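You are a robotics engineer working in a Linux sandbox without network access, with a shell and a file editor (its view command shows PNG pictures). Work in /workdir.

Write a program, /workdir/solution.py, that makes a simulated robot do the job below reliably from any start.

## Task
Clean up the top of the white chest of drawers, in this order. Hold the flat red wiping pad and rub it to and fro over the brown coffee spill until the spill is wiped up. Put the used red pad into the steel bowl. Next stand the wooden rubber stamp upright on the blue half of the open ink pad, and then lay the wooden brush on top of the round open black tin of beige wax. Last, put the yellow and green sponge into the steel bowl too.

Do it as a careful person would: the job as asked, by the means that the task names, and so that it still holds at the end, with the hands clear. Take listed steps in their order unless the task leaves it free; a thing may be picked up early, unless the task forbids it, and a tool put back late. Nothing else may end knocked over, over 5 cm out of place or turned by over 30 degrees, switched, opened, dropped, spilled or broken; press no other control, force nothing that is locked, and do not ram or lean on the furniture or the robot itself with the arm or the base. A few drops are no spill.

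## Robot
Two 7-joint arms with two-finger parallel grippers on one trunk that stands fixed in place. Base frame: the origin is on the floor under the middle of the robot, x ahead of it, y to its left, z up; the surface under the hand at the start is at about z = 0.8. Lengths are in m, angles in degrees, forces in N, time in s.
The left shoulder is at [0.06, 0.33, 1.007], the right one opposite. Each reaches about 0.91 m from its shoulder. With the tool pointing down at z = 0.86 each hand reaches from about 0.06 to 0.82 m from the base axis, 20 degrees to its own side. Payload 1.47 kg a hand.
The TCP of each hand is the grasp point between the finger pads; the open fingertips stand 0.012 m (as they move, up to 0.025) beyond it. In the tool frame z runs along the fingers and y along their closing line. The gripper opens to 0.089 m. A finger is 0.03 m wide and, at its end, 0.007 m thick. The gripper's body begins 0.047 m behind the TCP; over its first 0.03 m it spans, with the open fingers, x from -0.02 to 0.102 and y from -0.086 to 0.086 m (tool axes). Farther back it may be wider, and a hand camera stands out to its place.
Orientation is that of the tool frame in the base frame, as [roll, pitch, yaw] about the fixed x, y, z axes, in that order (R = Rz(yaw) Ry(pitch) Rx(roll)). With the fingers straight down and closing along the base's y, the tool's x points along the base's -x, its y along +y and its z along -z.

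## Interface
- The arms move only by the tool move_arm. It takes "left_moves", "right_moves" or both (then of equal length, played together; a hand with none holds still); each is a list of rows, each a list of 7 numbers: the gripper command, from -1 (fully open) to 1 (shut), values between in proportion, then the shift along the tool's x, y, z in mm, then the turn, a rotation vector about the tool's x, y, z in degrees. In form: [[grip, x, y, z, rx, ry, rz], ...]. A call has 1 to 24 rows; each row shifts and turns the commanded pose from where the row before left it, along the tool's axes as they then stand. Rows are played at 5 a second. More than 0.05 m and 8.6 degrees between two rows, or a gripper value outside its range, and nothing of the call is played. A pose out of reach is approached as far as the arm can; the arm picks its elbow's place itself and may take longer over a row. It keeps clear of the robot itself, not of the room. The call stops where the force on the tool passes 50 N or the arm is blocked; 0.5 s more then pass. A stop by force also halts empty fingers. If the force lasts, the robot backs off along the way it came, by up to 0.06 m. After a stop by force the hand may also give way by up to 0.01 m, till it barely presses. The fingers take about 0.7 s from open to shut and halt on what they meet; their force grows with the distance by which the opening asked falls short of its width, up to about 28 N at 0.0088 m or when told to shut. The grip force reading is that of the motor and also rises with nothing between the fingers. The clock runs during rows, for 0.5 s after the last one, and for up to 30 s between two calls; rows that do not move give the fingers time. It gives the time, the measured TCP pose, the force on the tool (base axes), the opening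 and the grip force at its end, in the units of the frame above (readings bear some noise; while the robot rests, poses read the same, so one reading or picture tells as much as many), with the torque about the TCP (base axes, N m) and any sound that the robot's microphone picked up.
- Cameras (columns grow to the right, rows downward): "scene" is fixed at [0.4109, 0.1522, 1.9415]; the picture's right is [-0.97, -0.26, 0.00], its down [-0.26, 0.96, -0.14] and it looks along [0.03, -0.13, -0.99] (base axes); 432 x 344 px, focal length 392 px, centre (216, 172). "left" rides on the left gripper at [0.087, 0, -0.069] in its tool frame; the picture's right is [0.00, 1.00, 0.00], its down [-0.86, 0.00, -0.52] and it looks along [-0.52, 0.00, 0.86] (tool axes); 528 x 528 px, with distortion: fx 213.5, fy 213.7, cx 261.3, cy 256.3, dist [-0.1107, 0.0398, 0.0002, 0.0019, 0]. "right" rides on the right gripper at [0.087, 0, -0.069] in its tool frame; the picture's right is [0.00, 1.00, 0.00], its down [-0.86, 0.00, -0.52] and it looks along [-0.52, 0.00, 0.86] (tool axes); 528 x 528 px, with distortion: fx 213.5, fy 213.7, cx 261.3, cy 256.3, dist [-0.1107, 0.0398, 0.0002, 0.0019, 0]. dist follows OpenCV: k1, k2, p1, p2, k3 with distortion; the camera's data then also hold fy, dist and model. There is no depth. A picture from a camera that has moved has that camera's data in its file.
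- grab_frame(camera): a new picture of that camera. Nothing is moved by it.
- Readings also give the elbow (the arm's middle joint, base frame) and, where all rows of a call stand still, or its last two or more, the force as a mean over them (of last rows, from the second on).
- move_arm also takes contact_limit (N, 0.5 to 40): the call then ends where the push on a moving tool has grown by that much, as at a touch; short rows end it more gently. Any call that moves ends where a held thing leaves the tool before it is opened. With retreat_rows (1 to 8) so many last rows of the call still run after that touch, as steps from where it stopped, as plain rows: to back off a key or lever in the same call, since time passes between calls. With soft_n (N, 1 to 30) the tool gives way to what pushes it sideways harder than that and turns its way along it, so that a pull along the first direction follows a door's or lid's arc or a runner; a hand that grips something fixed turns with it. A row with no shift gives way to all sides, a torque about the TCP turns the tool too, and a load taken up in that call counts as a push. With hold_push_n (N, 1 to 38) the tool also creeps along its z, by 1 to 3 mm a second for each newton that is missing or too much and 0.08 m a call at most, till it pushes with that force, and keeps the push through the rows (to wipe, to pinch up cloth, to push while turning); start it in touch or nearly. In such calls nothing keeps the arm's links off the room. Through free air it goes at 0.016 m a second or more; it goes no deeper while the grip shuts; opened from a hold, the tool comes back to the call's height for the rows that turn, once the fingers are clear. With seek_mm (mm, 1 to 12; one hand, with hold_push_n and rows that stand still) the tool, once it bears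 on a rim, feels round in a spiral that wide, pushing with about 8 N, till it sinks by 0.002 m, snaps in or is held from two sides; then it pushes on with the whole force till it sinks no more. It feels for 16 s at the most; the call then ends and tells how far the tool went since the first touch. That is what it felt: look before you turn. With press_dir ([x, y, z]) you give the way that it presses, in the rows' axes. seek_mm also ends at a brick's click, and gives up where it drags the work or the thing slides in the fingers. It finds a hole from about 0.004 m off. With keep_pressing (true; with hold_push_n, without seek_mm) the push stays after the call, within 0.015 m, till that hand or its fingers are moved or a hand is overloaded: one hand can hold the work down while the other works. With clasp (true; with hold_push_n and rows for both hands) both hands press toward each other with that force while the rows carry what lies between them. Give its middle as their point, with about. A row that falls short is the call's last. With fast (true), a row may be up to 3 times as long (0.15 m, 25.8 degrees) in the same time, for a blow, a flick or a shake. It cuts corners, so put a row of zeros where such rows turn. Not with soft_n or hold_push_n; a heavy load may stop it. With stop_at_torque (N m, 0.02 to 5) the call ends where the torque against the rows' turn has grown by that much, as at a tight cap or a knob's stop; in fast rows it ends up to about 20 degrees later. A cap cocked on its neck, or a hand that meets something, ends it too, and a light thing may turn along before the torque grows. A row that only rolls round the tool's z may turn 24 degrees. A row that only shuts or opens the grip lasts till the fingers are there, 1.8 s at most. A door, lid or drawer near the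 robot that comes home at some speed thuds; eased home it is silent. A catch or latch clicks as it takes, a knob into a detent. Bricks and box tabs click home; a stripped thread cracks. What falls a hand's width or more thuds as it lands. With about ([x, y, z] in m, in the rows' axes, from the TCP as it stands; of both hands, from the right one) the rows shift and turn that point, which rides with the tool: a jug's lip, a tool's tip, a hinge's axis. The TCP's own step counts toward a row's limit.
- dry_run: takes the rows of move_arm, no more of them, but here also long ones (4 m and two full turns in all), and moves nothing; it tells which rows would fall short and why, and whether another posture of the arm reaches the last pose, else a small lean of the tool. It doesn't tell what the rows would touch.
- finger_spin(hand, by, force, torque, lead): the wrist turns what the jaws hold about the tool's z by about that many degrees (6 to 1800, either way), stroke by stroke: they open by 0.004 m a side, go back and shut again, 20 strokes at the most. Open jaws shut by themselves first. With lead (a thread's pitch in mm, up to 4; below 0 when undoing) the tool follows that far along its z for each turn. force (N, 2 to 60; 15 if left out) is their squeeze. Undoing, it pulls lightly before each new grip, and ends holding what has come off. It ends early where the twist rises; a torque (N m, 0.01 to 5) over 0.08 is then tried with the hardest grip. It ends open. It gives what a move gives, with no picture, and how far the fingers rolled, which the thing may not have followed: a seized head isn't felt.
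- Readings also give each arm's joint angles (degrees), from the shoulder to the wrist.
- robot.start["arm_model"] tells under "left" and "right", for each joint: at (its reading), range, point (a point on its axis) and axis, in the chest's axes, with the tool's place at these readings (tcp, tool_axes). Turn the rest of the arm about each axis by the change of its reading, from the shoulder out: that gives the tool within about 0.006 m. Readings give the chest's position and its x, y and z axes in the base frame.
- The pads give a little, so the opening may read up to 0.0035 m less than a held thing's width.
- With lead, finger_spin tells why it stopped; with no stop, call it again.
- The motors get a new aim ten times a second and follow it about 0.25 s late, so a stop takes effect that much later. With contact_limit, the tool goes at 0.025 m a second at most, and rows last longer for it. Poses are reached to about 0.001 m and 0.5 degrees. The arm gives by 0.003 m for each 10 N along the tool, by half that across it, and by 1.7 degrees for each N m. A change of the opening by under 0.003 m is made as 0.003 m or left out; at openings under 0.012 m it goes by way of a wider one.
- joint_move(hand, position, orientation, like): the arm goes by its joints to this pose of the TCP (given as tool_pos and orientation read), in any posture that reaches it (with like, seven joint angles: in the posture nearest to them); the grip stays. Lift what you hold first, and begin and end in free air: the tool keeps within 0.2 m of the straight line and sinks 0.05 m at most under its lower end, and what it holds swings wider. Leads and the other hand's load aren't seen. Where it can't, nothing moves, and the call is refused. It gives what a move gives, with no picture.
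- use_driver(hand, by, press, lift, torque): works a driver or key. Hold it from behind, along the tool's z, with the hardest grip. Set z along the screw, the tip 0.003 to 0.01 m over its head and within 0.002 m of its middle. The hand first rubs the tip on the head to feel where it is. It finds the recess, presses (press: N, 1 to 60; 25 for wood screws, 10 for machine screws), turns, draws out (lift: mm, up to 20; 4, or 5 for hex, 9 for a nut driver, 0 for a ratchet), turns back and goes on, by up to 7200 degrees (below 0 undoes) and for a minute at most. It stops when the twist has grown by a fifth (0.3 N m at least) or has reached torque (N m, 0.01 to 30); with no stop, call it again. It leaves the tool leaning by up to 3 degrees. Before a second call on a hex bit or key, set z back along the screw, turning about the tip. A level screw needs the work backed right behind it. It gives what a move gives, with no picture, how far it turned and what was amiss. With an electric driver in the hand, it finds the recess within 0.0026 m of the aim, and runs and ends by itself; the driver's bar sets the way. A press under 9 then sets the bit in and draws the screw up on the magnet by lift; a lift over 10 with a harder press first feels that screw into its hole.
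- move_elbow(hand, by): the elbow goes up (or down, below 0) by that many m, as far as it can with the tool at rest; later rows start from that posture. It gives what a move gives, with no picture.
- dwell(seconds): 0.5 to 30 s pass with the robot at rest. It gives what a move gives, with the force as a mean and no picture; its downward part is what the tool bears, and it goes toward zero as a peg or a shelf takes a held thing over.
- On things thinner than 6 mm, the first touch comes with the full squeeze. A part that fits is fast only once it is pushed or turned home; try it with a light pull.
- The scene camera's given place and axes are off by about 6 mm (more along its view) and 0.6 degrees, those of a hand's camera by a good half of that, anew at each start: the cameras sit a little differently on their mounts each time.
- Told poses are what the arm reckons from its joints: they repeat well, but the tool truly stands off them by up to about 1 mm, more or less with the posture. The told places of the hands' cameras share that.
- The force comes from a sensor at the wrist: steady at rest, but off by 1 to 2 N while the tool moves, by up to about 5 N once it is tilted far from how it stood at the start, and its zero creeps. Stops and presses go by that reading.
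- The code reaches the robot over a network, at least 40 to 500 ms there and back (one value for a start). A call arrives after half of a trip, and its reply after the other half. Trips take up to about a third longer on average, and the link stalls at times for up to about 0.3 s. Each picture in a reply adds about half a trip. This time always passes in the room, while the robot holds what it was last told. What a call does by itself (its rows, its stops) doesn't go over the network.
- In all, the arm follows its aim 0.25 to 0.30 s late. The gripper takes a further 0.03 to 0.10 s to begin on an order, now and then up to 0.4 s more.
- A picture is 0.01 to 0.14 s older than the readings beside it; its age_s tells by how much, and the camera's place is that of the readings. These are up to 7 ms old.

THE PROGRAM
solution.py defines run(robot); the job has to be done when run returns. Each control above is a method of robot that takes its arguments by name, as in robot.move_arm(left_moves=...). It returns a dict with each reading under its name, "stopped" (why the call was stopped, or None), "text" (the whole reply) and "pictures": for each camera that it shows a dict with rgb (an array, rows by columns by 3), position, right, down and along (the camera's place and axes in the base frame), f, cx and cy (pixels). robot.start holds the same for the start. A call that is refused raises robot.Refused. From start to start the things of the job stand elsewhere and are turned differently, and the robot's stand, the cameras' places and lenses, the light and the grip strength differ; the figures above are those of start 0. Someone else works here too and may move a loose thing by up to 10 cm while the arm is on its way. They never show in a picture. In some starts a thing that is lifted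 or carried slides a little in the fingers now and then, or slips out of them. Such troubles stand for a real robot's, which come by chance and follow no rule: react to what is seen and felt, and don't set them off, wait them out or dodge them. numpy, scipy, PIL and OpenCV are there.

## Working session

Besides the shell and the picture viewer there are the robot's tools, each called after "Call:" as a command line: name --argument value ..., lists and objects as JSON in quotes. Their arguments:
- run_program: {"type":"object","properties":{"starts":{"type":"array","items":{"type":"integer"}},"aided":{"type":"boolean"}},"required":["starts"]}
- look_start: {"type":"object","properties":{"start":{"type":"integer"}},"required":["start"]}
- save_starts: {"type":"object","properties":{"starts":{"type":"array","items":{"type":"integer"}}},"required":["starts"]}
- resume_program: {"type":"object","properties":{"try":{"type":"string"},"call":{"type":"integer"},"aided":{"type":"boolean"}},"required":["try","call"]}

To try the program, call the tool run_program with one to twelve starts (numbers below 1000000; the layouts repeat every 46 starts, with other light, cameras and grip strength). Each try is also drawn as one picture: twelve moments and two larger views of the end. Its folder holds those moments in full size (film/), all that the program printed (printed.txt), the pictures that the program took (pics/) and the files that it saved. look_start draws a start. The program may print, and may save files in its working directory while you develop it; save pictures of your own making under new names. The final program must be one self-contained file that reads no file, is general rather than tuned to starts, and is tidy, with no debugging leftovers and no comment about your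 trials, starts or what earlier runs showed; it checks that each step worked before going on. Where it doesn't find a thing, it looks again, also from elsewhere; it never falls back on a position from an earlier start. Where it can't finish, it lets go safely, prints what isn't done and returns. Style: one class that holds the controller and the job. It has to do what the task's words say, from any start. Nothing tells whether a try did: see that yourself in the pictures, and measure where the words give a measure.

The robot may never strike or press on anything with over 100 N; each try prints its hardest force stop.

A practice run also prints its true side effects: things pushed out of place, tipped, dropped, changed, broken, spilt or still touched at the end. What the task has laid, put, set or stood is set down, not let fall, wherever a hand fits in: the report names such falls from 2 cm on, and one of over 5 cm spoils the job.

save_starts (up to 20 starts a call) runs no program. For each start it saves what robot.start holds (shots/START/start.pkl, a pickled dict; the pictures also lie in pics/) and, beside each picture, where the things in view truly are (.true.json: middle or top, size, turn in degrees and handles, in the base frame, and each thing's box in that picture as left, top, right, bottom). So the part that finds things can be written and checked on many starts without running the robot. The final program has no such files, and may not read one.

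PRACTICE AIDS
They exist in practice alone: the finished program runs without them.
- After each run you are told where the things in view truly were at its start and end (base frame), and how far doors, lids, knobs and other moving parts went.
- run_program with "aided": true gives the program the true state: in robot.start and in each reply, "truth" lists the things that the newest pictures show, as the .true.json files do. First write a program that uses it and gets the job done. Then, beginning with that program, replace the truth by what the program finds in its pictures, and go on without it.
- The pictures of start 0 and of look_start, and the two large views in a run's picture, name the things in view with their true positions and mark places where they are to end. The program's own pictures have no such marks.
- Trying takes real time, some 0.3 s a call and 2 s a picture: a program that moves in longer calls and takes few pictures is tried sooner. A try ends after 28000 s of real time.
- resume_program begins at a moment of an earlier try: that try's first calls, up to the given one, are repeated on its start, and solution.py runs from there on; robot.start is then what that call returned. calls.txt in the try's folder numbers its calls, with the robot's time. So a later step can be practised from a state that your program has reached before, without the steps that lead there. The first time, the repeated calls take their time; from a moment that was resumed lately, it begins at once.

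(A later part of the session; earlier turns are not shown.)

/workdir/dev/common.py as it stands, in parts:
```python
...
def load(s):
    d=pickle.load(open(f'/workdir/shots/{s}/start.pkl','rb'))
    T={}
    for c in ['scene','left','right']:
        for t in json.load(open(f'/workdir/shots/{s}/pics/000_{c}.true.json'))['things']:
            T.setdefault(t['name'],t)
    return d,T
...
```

```bash
cd /workdir && ls dev runs view | head -120; cat dev/common.py dev/p2.py; cat dev/e6.py | head -150
```

```text
dev:
common.py
e1.py
e2.py
e3.py
e4.py
e5.py
e6.py
e7.py
e8.py
e9.py
k2.py
kin.py
mont.py
p1.py
p2.py
p3.py
p4.py
t1.py
t2.py
t3.py
t4.py
xlib.py

runs:
004_start0
005_start0
006_start0
006_start1
007_start0
008_start0
009_start0
010_start0
011_start0
012_start46
012_start47
012_start48
012_start49

view:
m.png
m2.png
scene0.png
top0.png
top12.png
top16.png
top20.png
top24.png
top28.png
top32.png
top36.png
top4.png
top40.png
top44.png
top8.png
topl0.png
topl16.png
topl32.png
import pickle, json, numpy as np, cv2
def load(s):
    d=pickle.load(open(f'/workdir/shots/{s}/start.pkl','rb'))
    T={}
    for c in ['scene','left','right']:
        for t in json.load(open(f'/workdir/shots/{s}/pics/000_{c}.true.json'))['things']:
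            T.setdefault(t['name'],t)
    return d,T
def save(name,rgb):
    cv2.imwrite('/workdir/view/'+name,np.ascontiguousarray(rgb[:,:,::-1]))
def tile(ims,cols):
    h=max(i.shape[0] for i in ims); w=max(i.shape[1] for i in ims)
    rows=(len(ims)+cols-1)//cols
    out=np.zeros((rows*h,cols*w,3),np.uint8)
    for k,i in enumerate(ims):
        out[(k//cols)*h:(k//cols)*h+i.shape[0],(k%cols)*w:(k%cols)*w+i.shape[1]]=i
    return out
def label(im,t):
    im=np.ascontiguousarray(im); cv2.putText(im,str(t),(4,18),cv2.FONT_HERSHEY_SIMPLEX,0.6,(255,0,255),2); return im
def project(p,P):
    P=np.asarray(P,float); d=P-p['position']
    x=d@p['right']; y=d@p['down']; z=d@p['along']
    zz=np.where(z>1e-3,z,np.nan)
    x=x/zz; y=y/zz
    if 'dist' in p:
        k1,k2,p1,p2,k3=p['dist']; r2=x*x+y*y
        g=1+k1*r2+k2*r2*r2+k3*r2**3
        x,y=x*g+2*p1*x*y+p2*(r2+2*x*x), y*g+p1*(r2+2*y*y)+2*p2*x*y
    return np.stack([p['cx']+p['f']*x,p['cy']+p.get('fy',p['f'])*y],-1)
def top(p,z=0.8,res=0.002,x0=0.15,x1=0.95,y0=-0.6,y1=0.7):
    xs=np.arange(x1,x0,-res); ys=np.arange(y1,y0,-res)
    X,Y=np.meshgrid(xs,ys,indexing='ij')
    uv=np.nan_to_num(project(p,np.stack([X,Y,np.full_like(X,z)],-1)),nan=-10).astype(np.float32)
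    return cv2.remap(p['rgb'],uv[...,0],uv[...,1],cv2.INTER_CUBIC)
def loadpic(f):
    p=json.load(open(f[:-4]+'.json')); p={k:(np.array(v) if isinstance(v,list) else v) for k,v in p.items()}
    p['rgb']=np.ascontiguousarray(cv2.imread(f)[:,:,::-1]); return p
def grid(im,res,x1,y1,step=0.02):
    im=np.ascontiguousarray(im)
    for i in range(im.shape[0]):
        x=x1-i*res
        if abs(x/step-round(x/step))<res/step/2: im[i,::4]=(0,160,255); cv2.putText(im,'%.2f'%x,(0,i),0,0.3,(0,0,255))
    for j in range(im.shape[1]):
        y=y1-j*res
        if abs(y/step-round(y/step))<res/step/2: im[::4,j]=(0,160,255); cv2.putText(im,'%.2f'%y,(j-12,im.shape[0]-3),0,0.3,(0,0,255))
    return im
import sys,time,pickle
sys.path.insert(0,'/workdir/dev')
exec(''.join(open('/workdir/src/'+f).read() for f in ('a_geom.py','b_vision.py','c_see.py')))
from common import load,save,tile,label
np.set_printoptions(precision=3,suppress=True,linewidth=200)
NAMES={'bowl':'steel bowl','pad':'scouring pad','ink pad':'ink pad','tin':'open tin of shoe wax','sponge':'sponge','stamp':'rubber stamp','brush':'pale wax brush'}
class C(Cleaner):
    def joints(s,h): return np.radians(s.now[h+'_joint angles'])
    def tool_balls(s,h): return hand_balls(s.now[h+'_finger_gap'])
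def mk(st): return C(Record(start=st))
def settop(c,V):
    c.front,c.right=find_top(V); c.wall=c.front+DEPTH+WALL_GAP; c.left=c.right+WIDTH; c.top=c.inset(GRID)>0
def show(v): return ((v.rgb*170).clip(0,255)*np.where(v.seen,1,0.5)[...,None]+np.where(v.seen,0,1)[...,None]*[60,0,60]).astype(np.uint8)[::-1,::-1]
def report(c,V,T):
    out=''
    for n,tn in NAMES.items():
        t=c.find(n,V)
        if t is None: out+=f' | {n} NONE'; continue
        c.things[n]=t
        if tn not in T: out+=f' | {n} ? {t.quality:.2f}'; continue
        e=norm(t.at[:2]-T[tn]['centre'][:2])*1000
        dy=wrap(t.yaw-T[tn]['yaw']+(90 if n=='brush' else 0),360 if n=='ink pad' else 180) if n in('brush','stamp','ink pad','pad') and 'yaw' in T[tn] else 0
        up=RESTS.get(n,[t.rest]).index(t.rest) if n=='bowl' else [r is t.rest for r in RESTS[n]].index(True)
        out+=f' | {n[:3]} {e:2.0f} {dy:3.0f} {t.quality:.2f}'+('!' if e>9 or abs(dy)>8 or up else ' ')
    return out
if __name__=='__main__':
    for s in range(60):
        d,T=load(s); c=mk(d); t=time.time()
        V=[c.view_of(d['pictures'][h]) for h in SIDES]; settop(c,V)
        print(f'{s:2d} {c.front:.3f} {c.right:.3f}',report(c,V,T),f'{time.time()-t:.1f}')
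def pinch(x,roll=3,push=4,side=0):
    pad,yaw0=x.pad()
    u=np.array([math.cos(math.radians(yaw0)),math.sin(math.radians(yaw0)),0])
    if u[1]>0: u=-u
    yaw=(yaw0+90+60)%180-60
    R=ori(yaw); sgn=np.sign(R[:,1]@u)
    if (ori(yaw,0,roll)[:,1]*sgn)[2]>0: roll=-roll
    c=pad+u*(0.075+0.005-0.0445)+side*R[:,0]
    c=c-0.012*ori(yaw,0,roll)[:,2]*[1,1,0]
    x.to('right',[c[0],c[1]+0.05,1.08],(yaw,0,roll),grip=-1)
    x.to('right',[c[0],c[1],0.90],(yaw,0,roll),grip=-1)
    x.to('right',[c[0],c[1],0.830],(yaw,0,roll))
    r=x.to('right',[c[0],c[1],0.805],step=0.005,contact_limit=min(push,3))
    r=x.gripto('right',-1,2,hold_push_n=push)
    r=x.gripto('right',1,3,hold_push_n=push)
    return c
def run(robot):
    x=X(robot)
    T=dict(x.truth)
    x.to('left',[0.42,0.24,1.1],(-60,0))
    x.to('left',[0.42,0.24,0.98],(-70,55))
    x.pic('left')
    c=pinch(x)
    x.to('right',[c[0],c[1],0.92],step=0.015)
    x.pic('right'); x.pic('left'); print(x.truth['scouring pad'])
    S=np.array([0.49,0.0,0])
    x.to('right',S+[0,-0.07,0.92],(0,))
    x.to('right',S+[0,-0.07,0.89],(0,))
    x.pic('right'); x.pic('left'); print(x.truth['scouring pad'])
    x.to('right',S+[0,-0.13,0.84],step=0.01)
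    r=x.gripto('right',1,2,hold_push_n=6)
    x.pic('right'); x.pic('left'); print(x.truth['scouring pad'])
    R=ori(0)
    for k,d in enumerate([-0.05,-0.05,-0.02,-0.02,0.0,0.0]):
        p,_=x.pose('right')
        x.play('right',x.rows('right',[([S[0],S[1]+d,p[2]],R),([S[0],S[1]-0.13,p[2]],R)],step=0.02),hold_push_n=6)
        x.pic('right'); x.pic('left'); print(x.truth['scouring pad'])
    p,_=x.pose('right')
    x.to('right',[p[0],p[1],1.0],step=0.02)
    x.pic('right'); x.pic('left'); print(x.truth['scouring pad'])
    b=np.array(T['steel bowl']['centre'])
    x.to('right',[b[0],b[1]+0.02,1.0],(0,))
    x.pic('right'); x.pic('left')
    x.to('right',[b[0],b[1]+0.02,0.90],(0,))
    x.to('right',[b[0],b[1]-0.02,0.86],(0,),step=0.01,contact_limit=3)
    x.pic('right'); print(x.truth['scouring pad'])
    x.gripto('right',-0.5)
    x.pic('right'); print(x.truth['scouring pad'])
    x.to('right',[b[0]-0.02,b[1],0.98],(0,))
    x.pic('right'); print(x.truth['scouring pad'])
    x.to('right',[b[0]-0.05,b[1],1.0],(0,31),grip=-1)
    x.pic('right'); print(x.truth['scouring pad'])
```

View /workdir/start0/pics/000_scene.png

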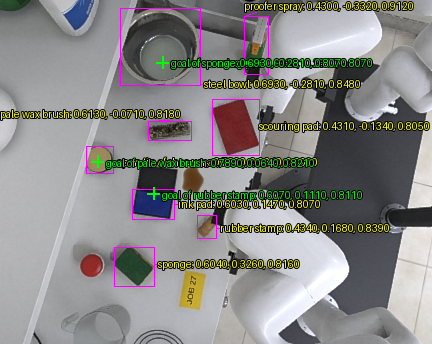

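```bash
cd /workdir && cat dev/xlib.py; cat dev/p3.py; cat dev/mont.py; python3 -c "
import json
for t in json.load(open('shots/0/pics/000_scene.true.json'))['things']: print(t)
"; cat runs/011_start0/calls.txt | head -20
```

```text
import numpy as np, cv2, pickle, math
from scipy.spatial.transform import Rotation as Rot
np.set_printoptions(precision=4,suppress=True,linewidth=200)
def down(yaw):
    "fingers down; yaw 0 = start orientation"
    return Rot.from_euler('z',yaw,degrees=True).as_matrix()@np.diag([-1.,1,-1])
def rot(axis,deg):
    a=np.array(axis,float); return Rot.from_rotvec(a/np.linalg.norm(a)*math.radians(deg)).as_matrix()
class X:
    def __init__(s,robot):
        s.r=robot; s.last=robot.start; s.grip={'left':-1.,'right':-1.}; s.n=0
        s.truth={}; s.upd(robot.start)
    def upd(s,r):
        if 'left_tool_pos' in r: s.last=r
        tr=r.get('truth')
        if tr:
            if isinstance(tr,dict): tr=tr.get('things',[])
            for t in tr: s.truth[t['name']]=t
        return r
    def pose(s,h):
        return np.array(s.last[h+'_tool_pos']),Rot.from_euler('xyz',s.last[h+'_orientation'],degrees=True).as_matrix()
    def rows(s,h,way,step=0.045,astep=8.0,grip=None):
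        p,R=s.pose(h); rows=[]
        g=s.grip[h] if grip is None else grip
        for q,Q in way:
            q=np.array(q,float) if q is not None else p; Q=R if Q is None else Q
            rv=Rot.from_matrix(R.T@Q).as_rotvec()
            n=max(1,math.ceil(np.linalg.norm(q-p)/step),math.ceil(np.degrees(np.linalg.norm(rv))/astep))
            d=(q-p)/n
            for i in range(n):
                rows.append([g,*(R.T@d*1000).tolist(),*np.degrees(rv/n).tolist()])
                R=R@Rot.from_rotvec(rv/n).as_matrix()
            p=q
        s.grip[h]=g
        return rows
    def play(s,h,rows,**kw):
        for i in range(0,len(rows),24):
            r=s.upd(s.r.move_arm(**{h+'_moves':rows[i:i+24]},**kw))
            if r['stopped']: break
        s.show(h,r)
        return r
    def go(s,h,p=None,R=None,step=0.045,astep=8.0,grip=None,**kw):
        return s.play(h,s.rows(h,[(p,R)],step,astep,grip),**kw)
    def show(s,h,r):
        print(f"t={r['t']:.1f}",h,r[h+'_tool_pos'],r[h+'_orientation'],'F',r[h+'_ft_force'],'T',r[h+'_wrist_torque'],'gap',r[h+'_finger_gap'],'gf',r[h+'_grasp_force'],'q',r[h+'_joint angles'],'stop',r['stopped'],list(r.get('pictures',{})))
    def gripto(s,h,g,n=1,**kw):
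        s.grip[h]=g
        return s.play(h,[[g,0,0,0,0,0,0]]*n,**kw)
    def pic(s,c):
        r=s.upd(s.r.grab_frame(camera=c)); return r['pictures'][c]
    def th(s,n):
        t=s.truth[n]; print('   ',n,{k:v for k,v in t.items() if k in('centre','yaw','tilt','foot_top_z','top_z')}); return t
    def pad(s):
        t=s.truth['scouring pad']; c=np.array(t['centre'])
        if 'corners' in t:
            k=np.array(t['corners']); e=max([k[1]-k[0],k[2]-k[1]],key=np.linalg.norm)
            return c,math.degrees(math.atan2(e[1],e[0]))
        return c,t['yaw']
    def ang(s,h):
        p,R=s.pose(h); yaw,pitch,roll=Rot.from_matrix(R@np.diag([1.,-1,-1])).as_euler('ZYX',degrees=True)
        return np.array([s.unwrap(h,p,yaw),-pitch,roll])
    def unwrap(s,h,p,yaw):
        b=math.degrees(math.atan2(p[1]-(0.33 if h=='left' else -0.33),p[0]-0.06))
        return (yaw-b+180)%360-180+b
    def to(s,h,p,a=None,step=0.045,astep=8.0,grip=None,**kw):
        p0,_=s.pose(h); a0=s.ang(h); p=p0 if p is None else np.array(p,float)
        a=a0.copy() if a is None else np.array(list(a)+[0]*(3-len(a)),float); a[0]=s.unwrap(h,p,a[0])
        n=max(1,math.ceil(np.linalg.norm(p-p0)/step),math.ceil(np.linalg.norm(a-a0)/astep))
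        way=[(p0+(p-p0)*k/n,ori(*(a0+(a-a0)*k/n))) for k in range(1,n+1)]
        return s.play(h,s.rows(h,way,0.0499,8.55,grip),**kw)
def ori(yaw,tilt=0,roll=0):
    return Rot.from_euler('ZYX',[yaw,-tilt,roll],degrees=True).as_matrix()@np.diag([1.,-1,-1])
from p2 import *
ims=[]
for s in (46,47,48,49):
    o=pickle.load(open(f'/workdir/runs/012_start{s}/survey.pkl','rb')); c=mk(o['start']); T=load(s)[1]
    V=[c.view_of(o['start']['pictures'][h]) for h in SIDES]; c.now=o['park']; V+=[c.view_of(o[h]['pictures'][h]) for h in SIDES]
    settop(c,V)
    for v in V[:3]:
        b=cv2.GaussianBlur(v.rgb,(0,0),2); t=np.log((b[...,1]+.01)/(b[...,0]+.01))
        ims.append(cv2.cvtColor(((128+t*2500)*v.seen).clip(0,255).astype(np.uint8)[::-2,::-2],cv2.COLOR_GRAY2RGB))
    ims.append(cv2.cvtColor((coloured(V[2],'glass')*255).astype(np.uint8)[::-2,::-2],cv2.COLOR_GRAY2RGB))
save('m.png',tile(ims,4))
import sys,glob,os
from common import *
run=sys.argv[1]; cols=int(sys.argv[2]); sc=float(sys.argv[3])
fs=[f for p in sys.argv[4:] for f in sorted(glob.glob(f'/workdir/runs/{run}/pics/{p}*.png'))] if len(sys.argv)>4 else sorted(glob.glob(f'/workdir/runs/{run}/pics/*.png'))[3:]
ims=[label(cv2.resize(cv2.imread(f)[:,:,::-1],None,fx=sc,fy=sc,interpolation=cv2.INTER_AREA if sc<1 else cv2.INTER_CUBIC),os.path.basename(f)[:-4]) for f in fs]
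save('m.png',tile(ims,cols))
{'name': 'scouring pad', 'centre': [0.431, -0.134, 0.805], 'size': [0.15, 0.1, 0.009], 'yaw': 123.0, 'tilt': 0, 'foot_top_z': [0.8, 0.809], 'box': [212, 99, 259, 155]}
{'name': 'steel bowl', 'centre': [0.693, -0.281, 0.848], 'size': [0.226, 0.223, 0.096], 'yaw': 95.0, 'tilt': 0, 'foot_top_z': [0.8, 0.896], 'box': [120, 8, 200, 85]}
{'name': 'rubber stamp', 'centre': [0.434, 0.168, 0.839], 'size': [0.062, 0.032, 0.078], 'yaw': 62.0, 'tilt': 0, 'foot_top_z': [0.8, 0.878], 'handles': [[0.434, 0.168, 0.861]], 'box': [197, 215, 216, 238]}
{'name': 'ink pad', 'centre': [0.603, 0.147, 0.807], 'size': [0.11, 0.072, 0.014], 'yaw': -173.0, 'tilt': 0, 'foot_top_z': [0.8, 0.814], 'box': [132, 189, 174, 219]}
{'name': 'pale wax brush', 'centre': [0.613, -0.071, 0.818], 'size': [0.036, 0.12, 0.036], 'yaw': 113.0, 'tilt': 0, 'foot_top_z': [0.8, 0.836], 'box': [148, 121, 191, 140]}
{'name': 'open tin of shoe wax', 'centre': [0.789, 0.064, 0.809], 'size': [0.076, 0.076, 0.018], 'yaw': 11.0, 'tilt': 0, 'foot_top_z': [0.8, 0.818], 'box': [86, 146, 113, 173]}
{'name': 'sponge', 'centre': [0.604, 0.326, 0.816], 'corners': [[0.657, 0.334, 0.817], [0.576, 0.372, 0.803], [0.551, 0.318, 0.817], [0.632, 0.28, 0.829]], 'top_z': 0.832, 'box': [114, 247, 154, 286]}
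{'name': 'proofer spray trigger', 'centre': [0.43, -0.301, 0.98], 'handles': [[0.43, -0.294, 0.975]], 'moves': 'turns', 'axis': [-1.0, 0.0, 0.0], 'pivot': [0.43, -0.305, 1.003], 'now': -0.0, 'shut_open': [0.0, 20.0]}
{'name': 'proofer spray', 'centre': [0.43, -0.332, 0.912], 'size': [0.099, 0.052, 0.225], 'yaw': -90.0, 'tilt': 0, 'foot_top_z': [0.8, 1.025], 'box': [244, 16, 268, 74]}
1 3.3 s joint_move
2 7.3 s joint_move
3 9.7 s joint_move
4 14.1 s joint_move
5 17.3 s joint_move
6 19.3 s joint_move
7 21.1 s joint_move
8 22.9 s joint_move
9 23.0 s dry_run
```

```bash
cd /workdir && ls runs/005_start0/pics runs/008_start0/pics runs/009_start0/pics runs/010_start0/pics | tr '\n' ' '; cd dev; python3 mont.py 009_start0 5 0.55
```

```text
runs/005_start0/pics: 000_left.json 000_left.png 000_right.json 000_right.png 000_scene.json 000_scene.png 002_right.json 002_right.png 008_right.json 008_right.png 011_right.json 011_right.png 013_right.json 013_right.png 014_left.json 014_left.png 019_right.json 019_right.png 025_right.json 025_right.png 027_right.json 027_right.png 029_right.json 029_right.png 030_left.json 030_left.png 035_right.json 035_right.png 041_right.json 041_right.png 044_right.json 044_right.png 046_right.json 046_right.png 047_left.json 047_left.png 052_right.json 052_right.png 058_right.json 058_right.png 061_right.json 061_right.png 063_right.json 063_right.png 064_left.json 064_left.png  runs/008_start0/pics: 000_left.json 000_left.png 000_right.json 000_right.png 000_scene.json 000_scene.png 002_right.json 002_right.png 010_right.json 010_right.png 013_right.json 013_right.png 021_right.json 021_right.png 024_right.json 024_right.png 032_right.json 032_right.png 035_right.json 035_right.png 043_right.json 043_right.png 046_right.json 046_right.png 054_right.json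 054_right.png 057_right.json 057_right.png 065_right.json 065_right.png 068_right.json 068_right.png 076_right.json 076_right.png 079_right.json 079_right.png 087_right.json 087_right.png 090_right.json 090_right.png 098_right.json 098_right.png 101_right.json 101_right.png 108_right.json 108_right.png  runs/009_start0/pics: 000_left.json 000_left.png 000_right.json 000_right.png 000_scene.json 000_scene.png 004_left.json 004_left.png 014_right.json 014_right.png 015_left.json 015_left.png 019_right.json 019_right.png 020_left.json 020_left.png 023_right.json 023_right.png 024_left.json 024_left.png 027_right.json 027_right.png 028_left.json 028_left.png 030_right.json 030_right.png 031_left.json 031_left.png 034_right.json 034_right.png 035_left.json 035_left.png 037_right.json 037_right.png 038_left.json 038_left.png 041_right.json 041_right.png 042_left.json 042_left.png 044_right.json 044_right.png 045_left.json 045_left.png 048_right.json 048_right.png 049_left.json 049_left.png 051_right.json 051_right.png 052_left.json 052_left.png 056_right.json 056_right.png 058_right.json 058_right.png 060_right.json 060_right.png 063_right.json 063_right.png  runs/010_start0/pics: 000_left.json 000_left.png 000_right.json 000_right.png 000_scene.json 000_scene.png 007_left.json 007_left.png 009_left.json 009_left.png 012_left.json 012_left.png 014_left.json 014_left.png 017_left.json 017_left.png 021_left.json 021_left.png 023_left.json 023_left.png 028_left.json 028_left.png 029_right.json 029_right.png 032_right.json 032_right.png 034_right.json 034_right.png 035_left.json 035_left.png 042_right.json 042_right.png 048_left.json 048_left.png 050_right.json 050_right.png 052_right.json 052_right.png 053_left.json 053_left.png 056_left.json 056_left.png 057_right.json 057_right.png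 061_right.json 061_right.png 064_left.json 064_left.png 067_left.json 067_left.png 070_left.json 070_left.png 073_left.json 073_left.png 075_left.json 075_left.png 077_left.json 077_left.png 078_right.json 078_right.png 083_left.json 083_left.png 
```

View /workdir/view/m.png

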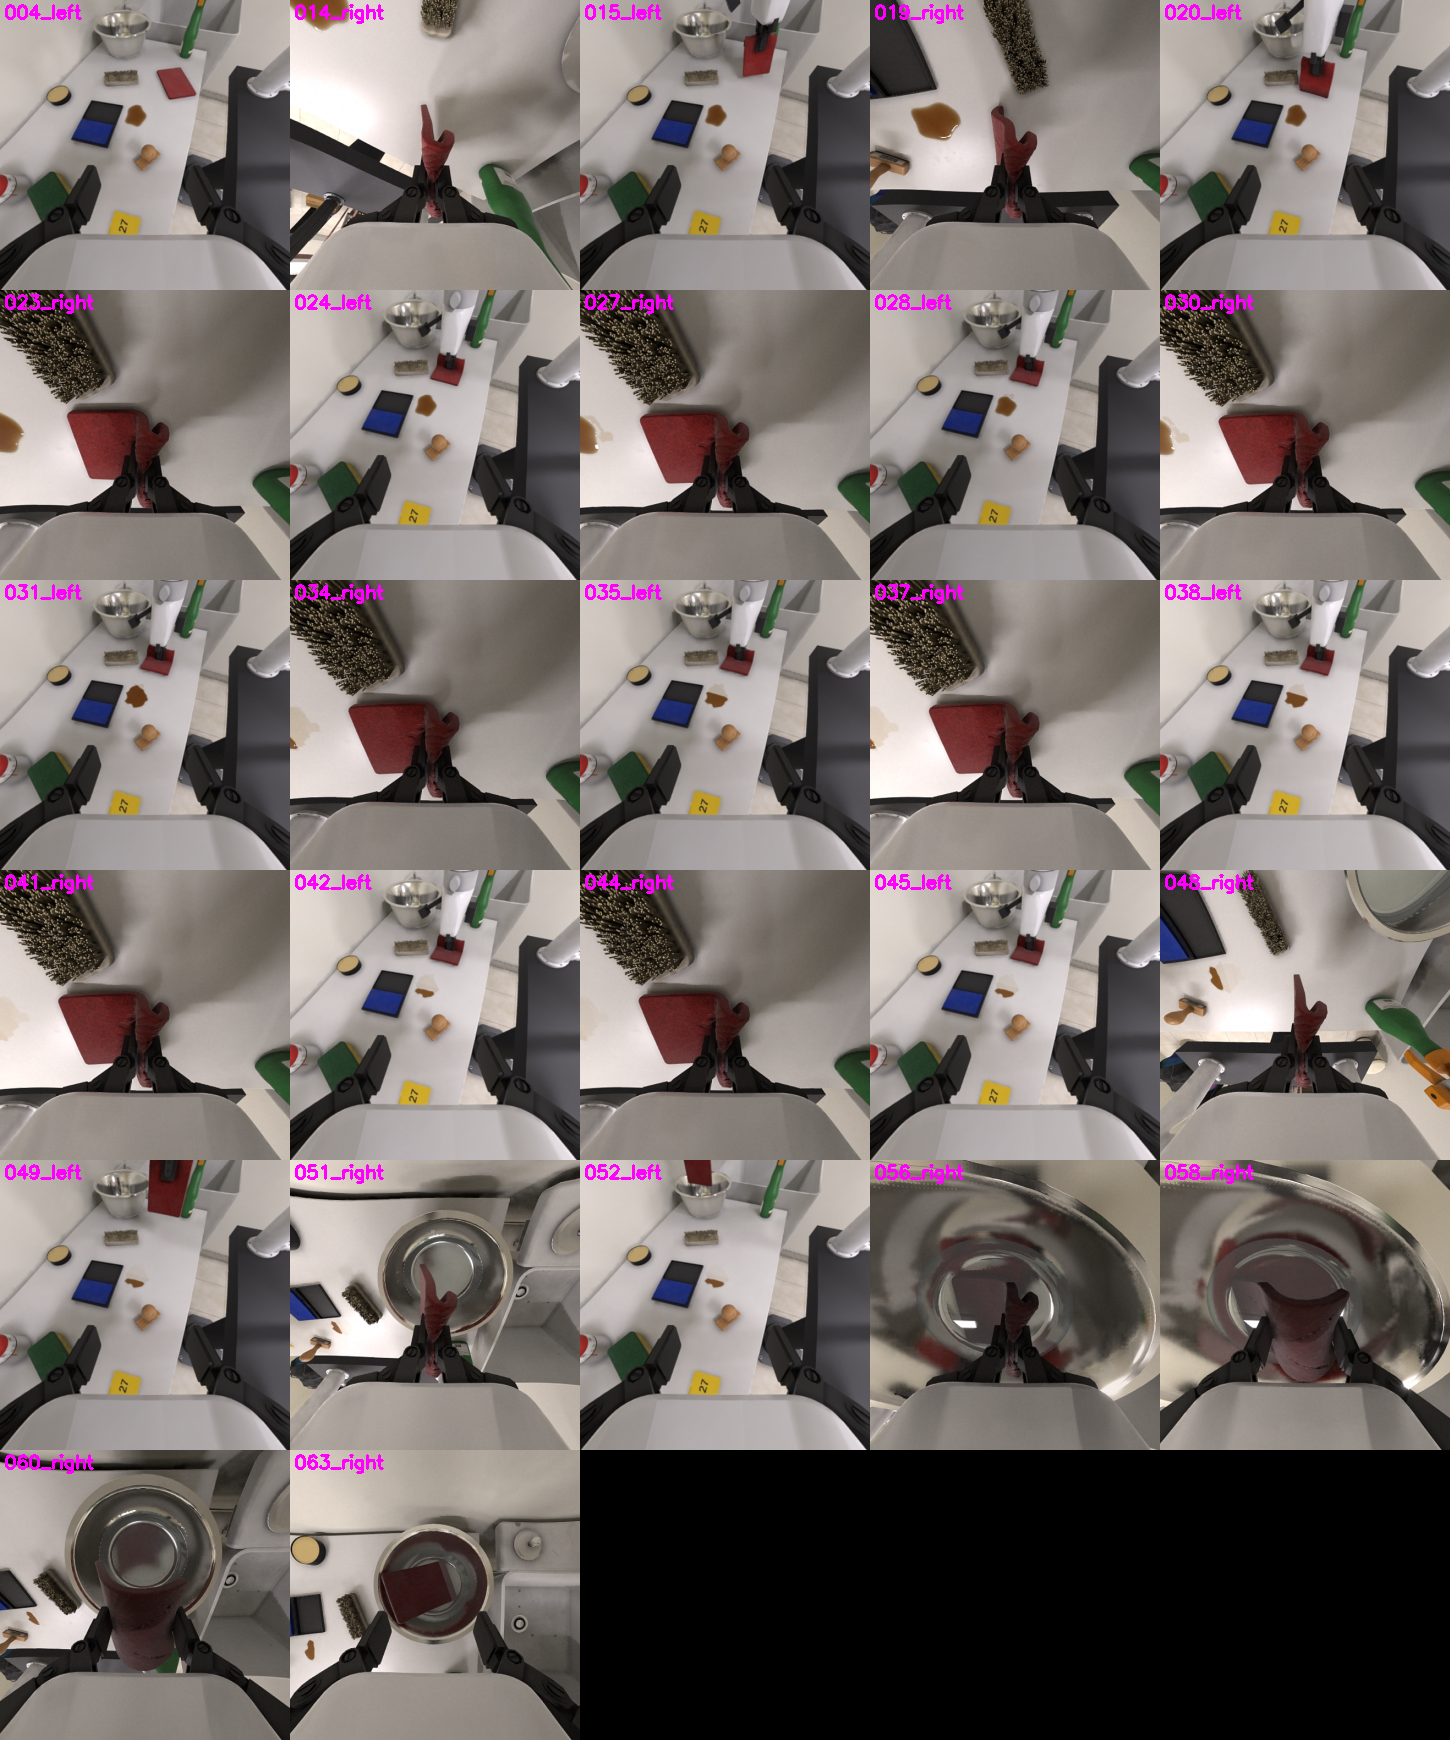

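```bash
cd /workdir && ls -la src solution.py
```

```text
-rw-r--r-- 1 agent agent 2757 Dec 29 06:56 solution.py

src:
total 56
drwxr-xr-x 2 agent agent  4096 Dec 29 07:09 .
drwxr-xr-x 9 agent agent  4096 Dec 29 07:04 ..
-rw-r--r-- 1 agent agent 14880 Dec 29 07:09 a_geom.py
-rw-r--r-- 1 agent agent  9469 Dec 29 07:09 b_vision.py
-rw-r--r-- 1 agent agent  7883 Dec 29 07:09 c_see.py
-rw-r--r-- 1 agent agent 11526 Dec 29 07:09 d_move.py
```

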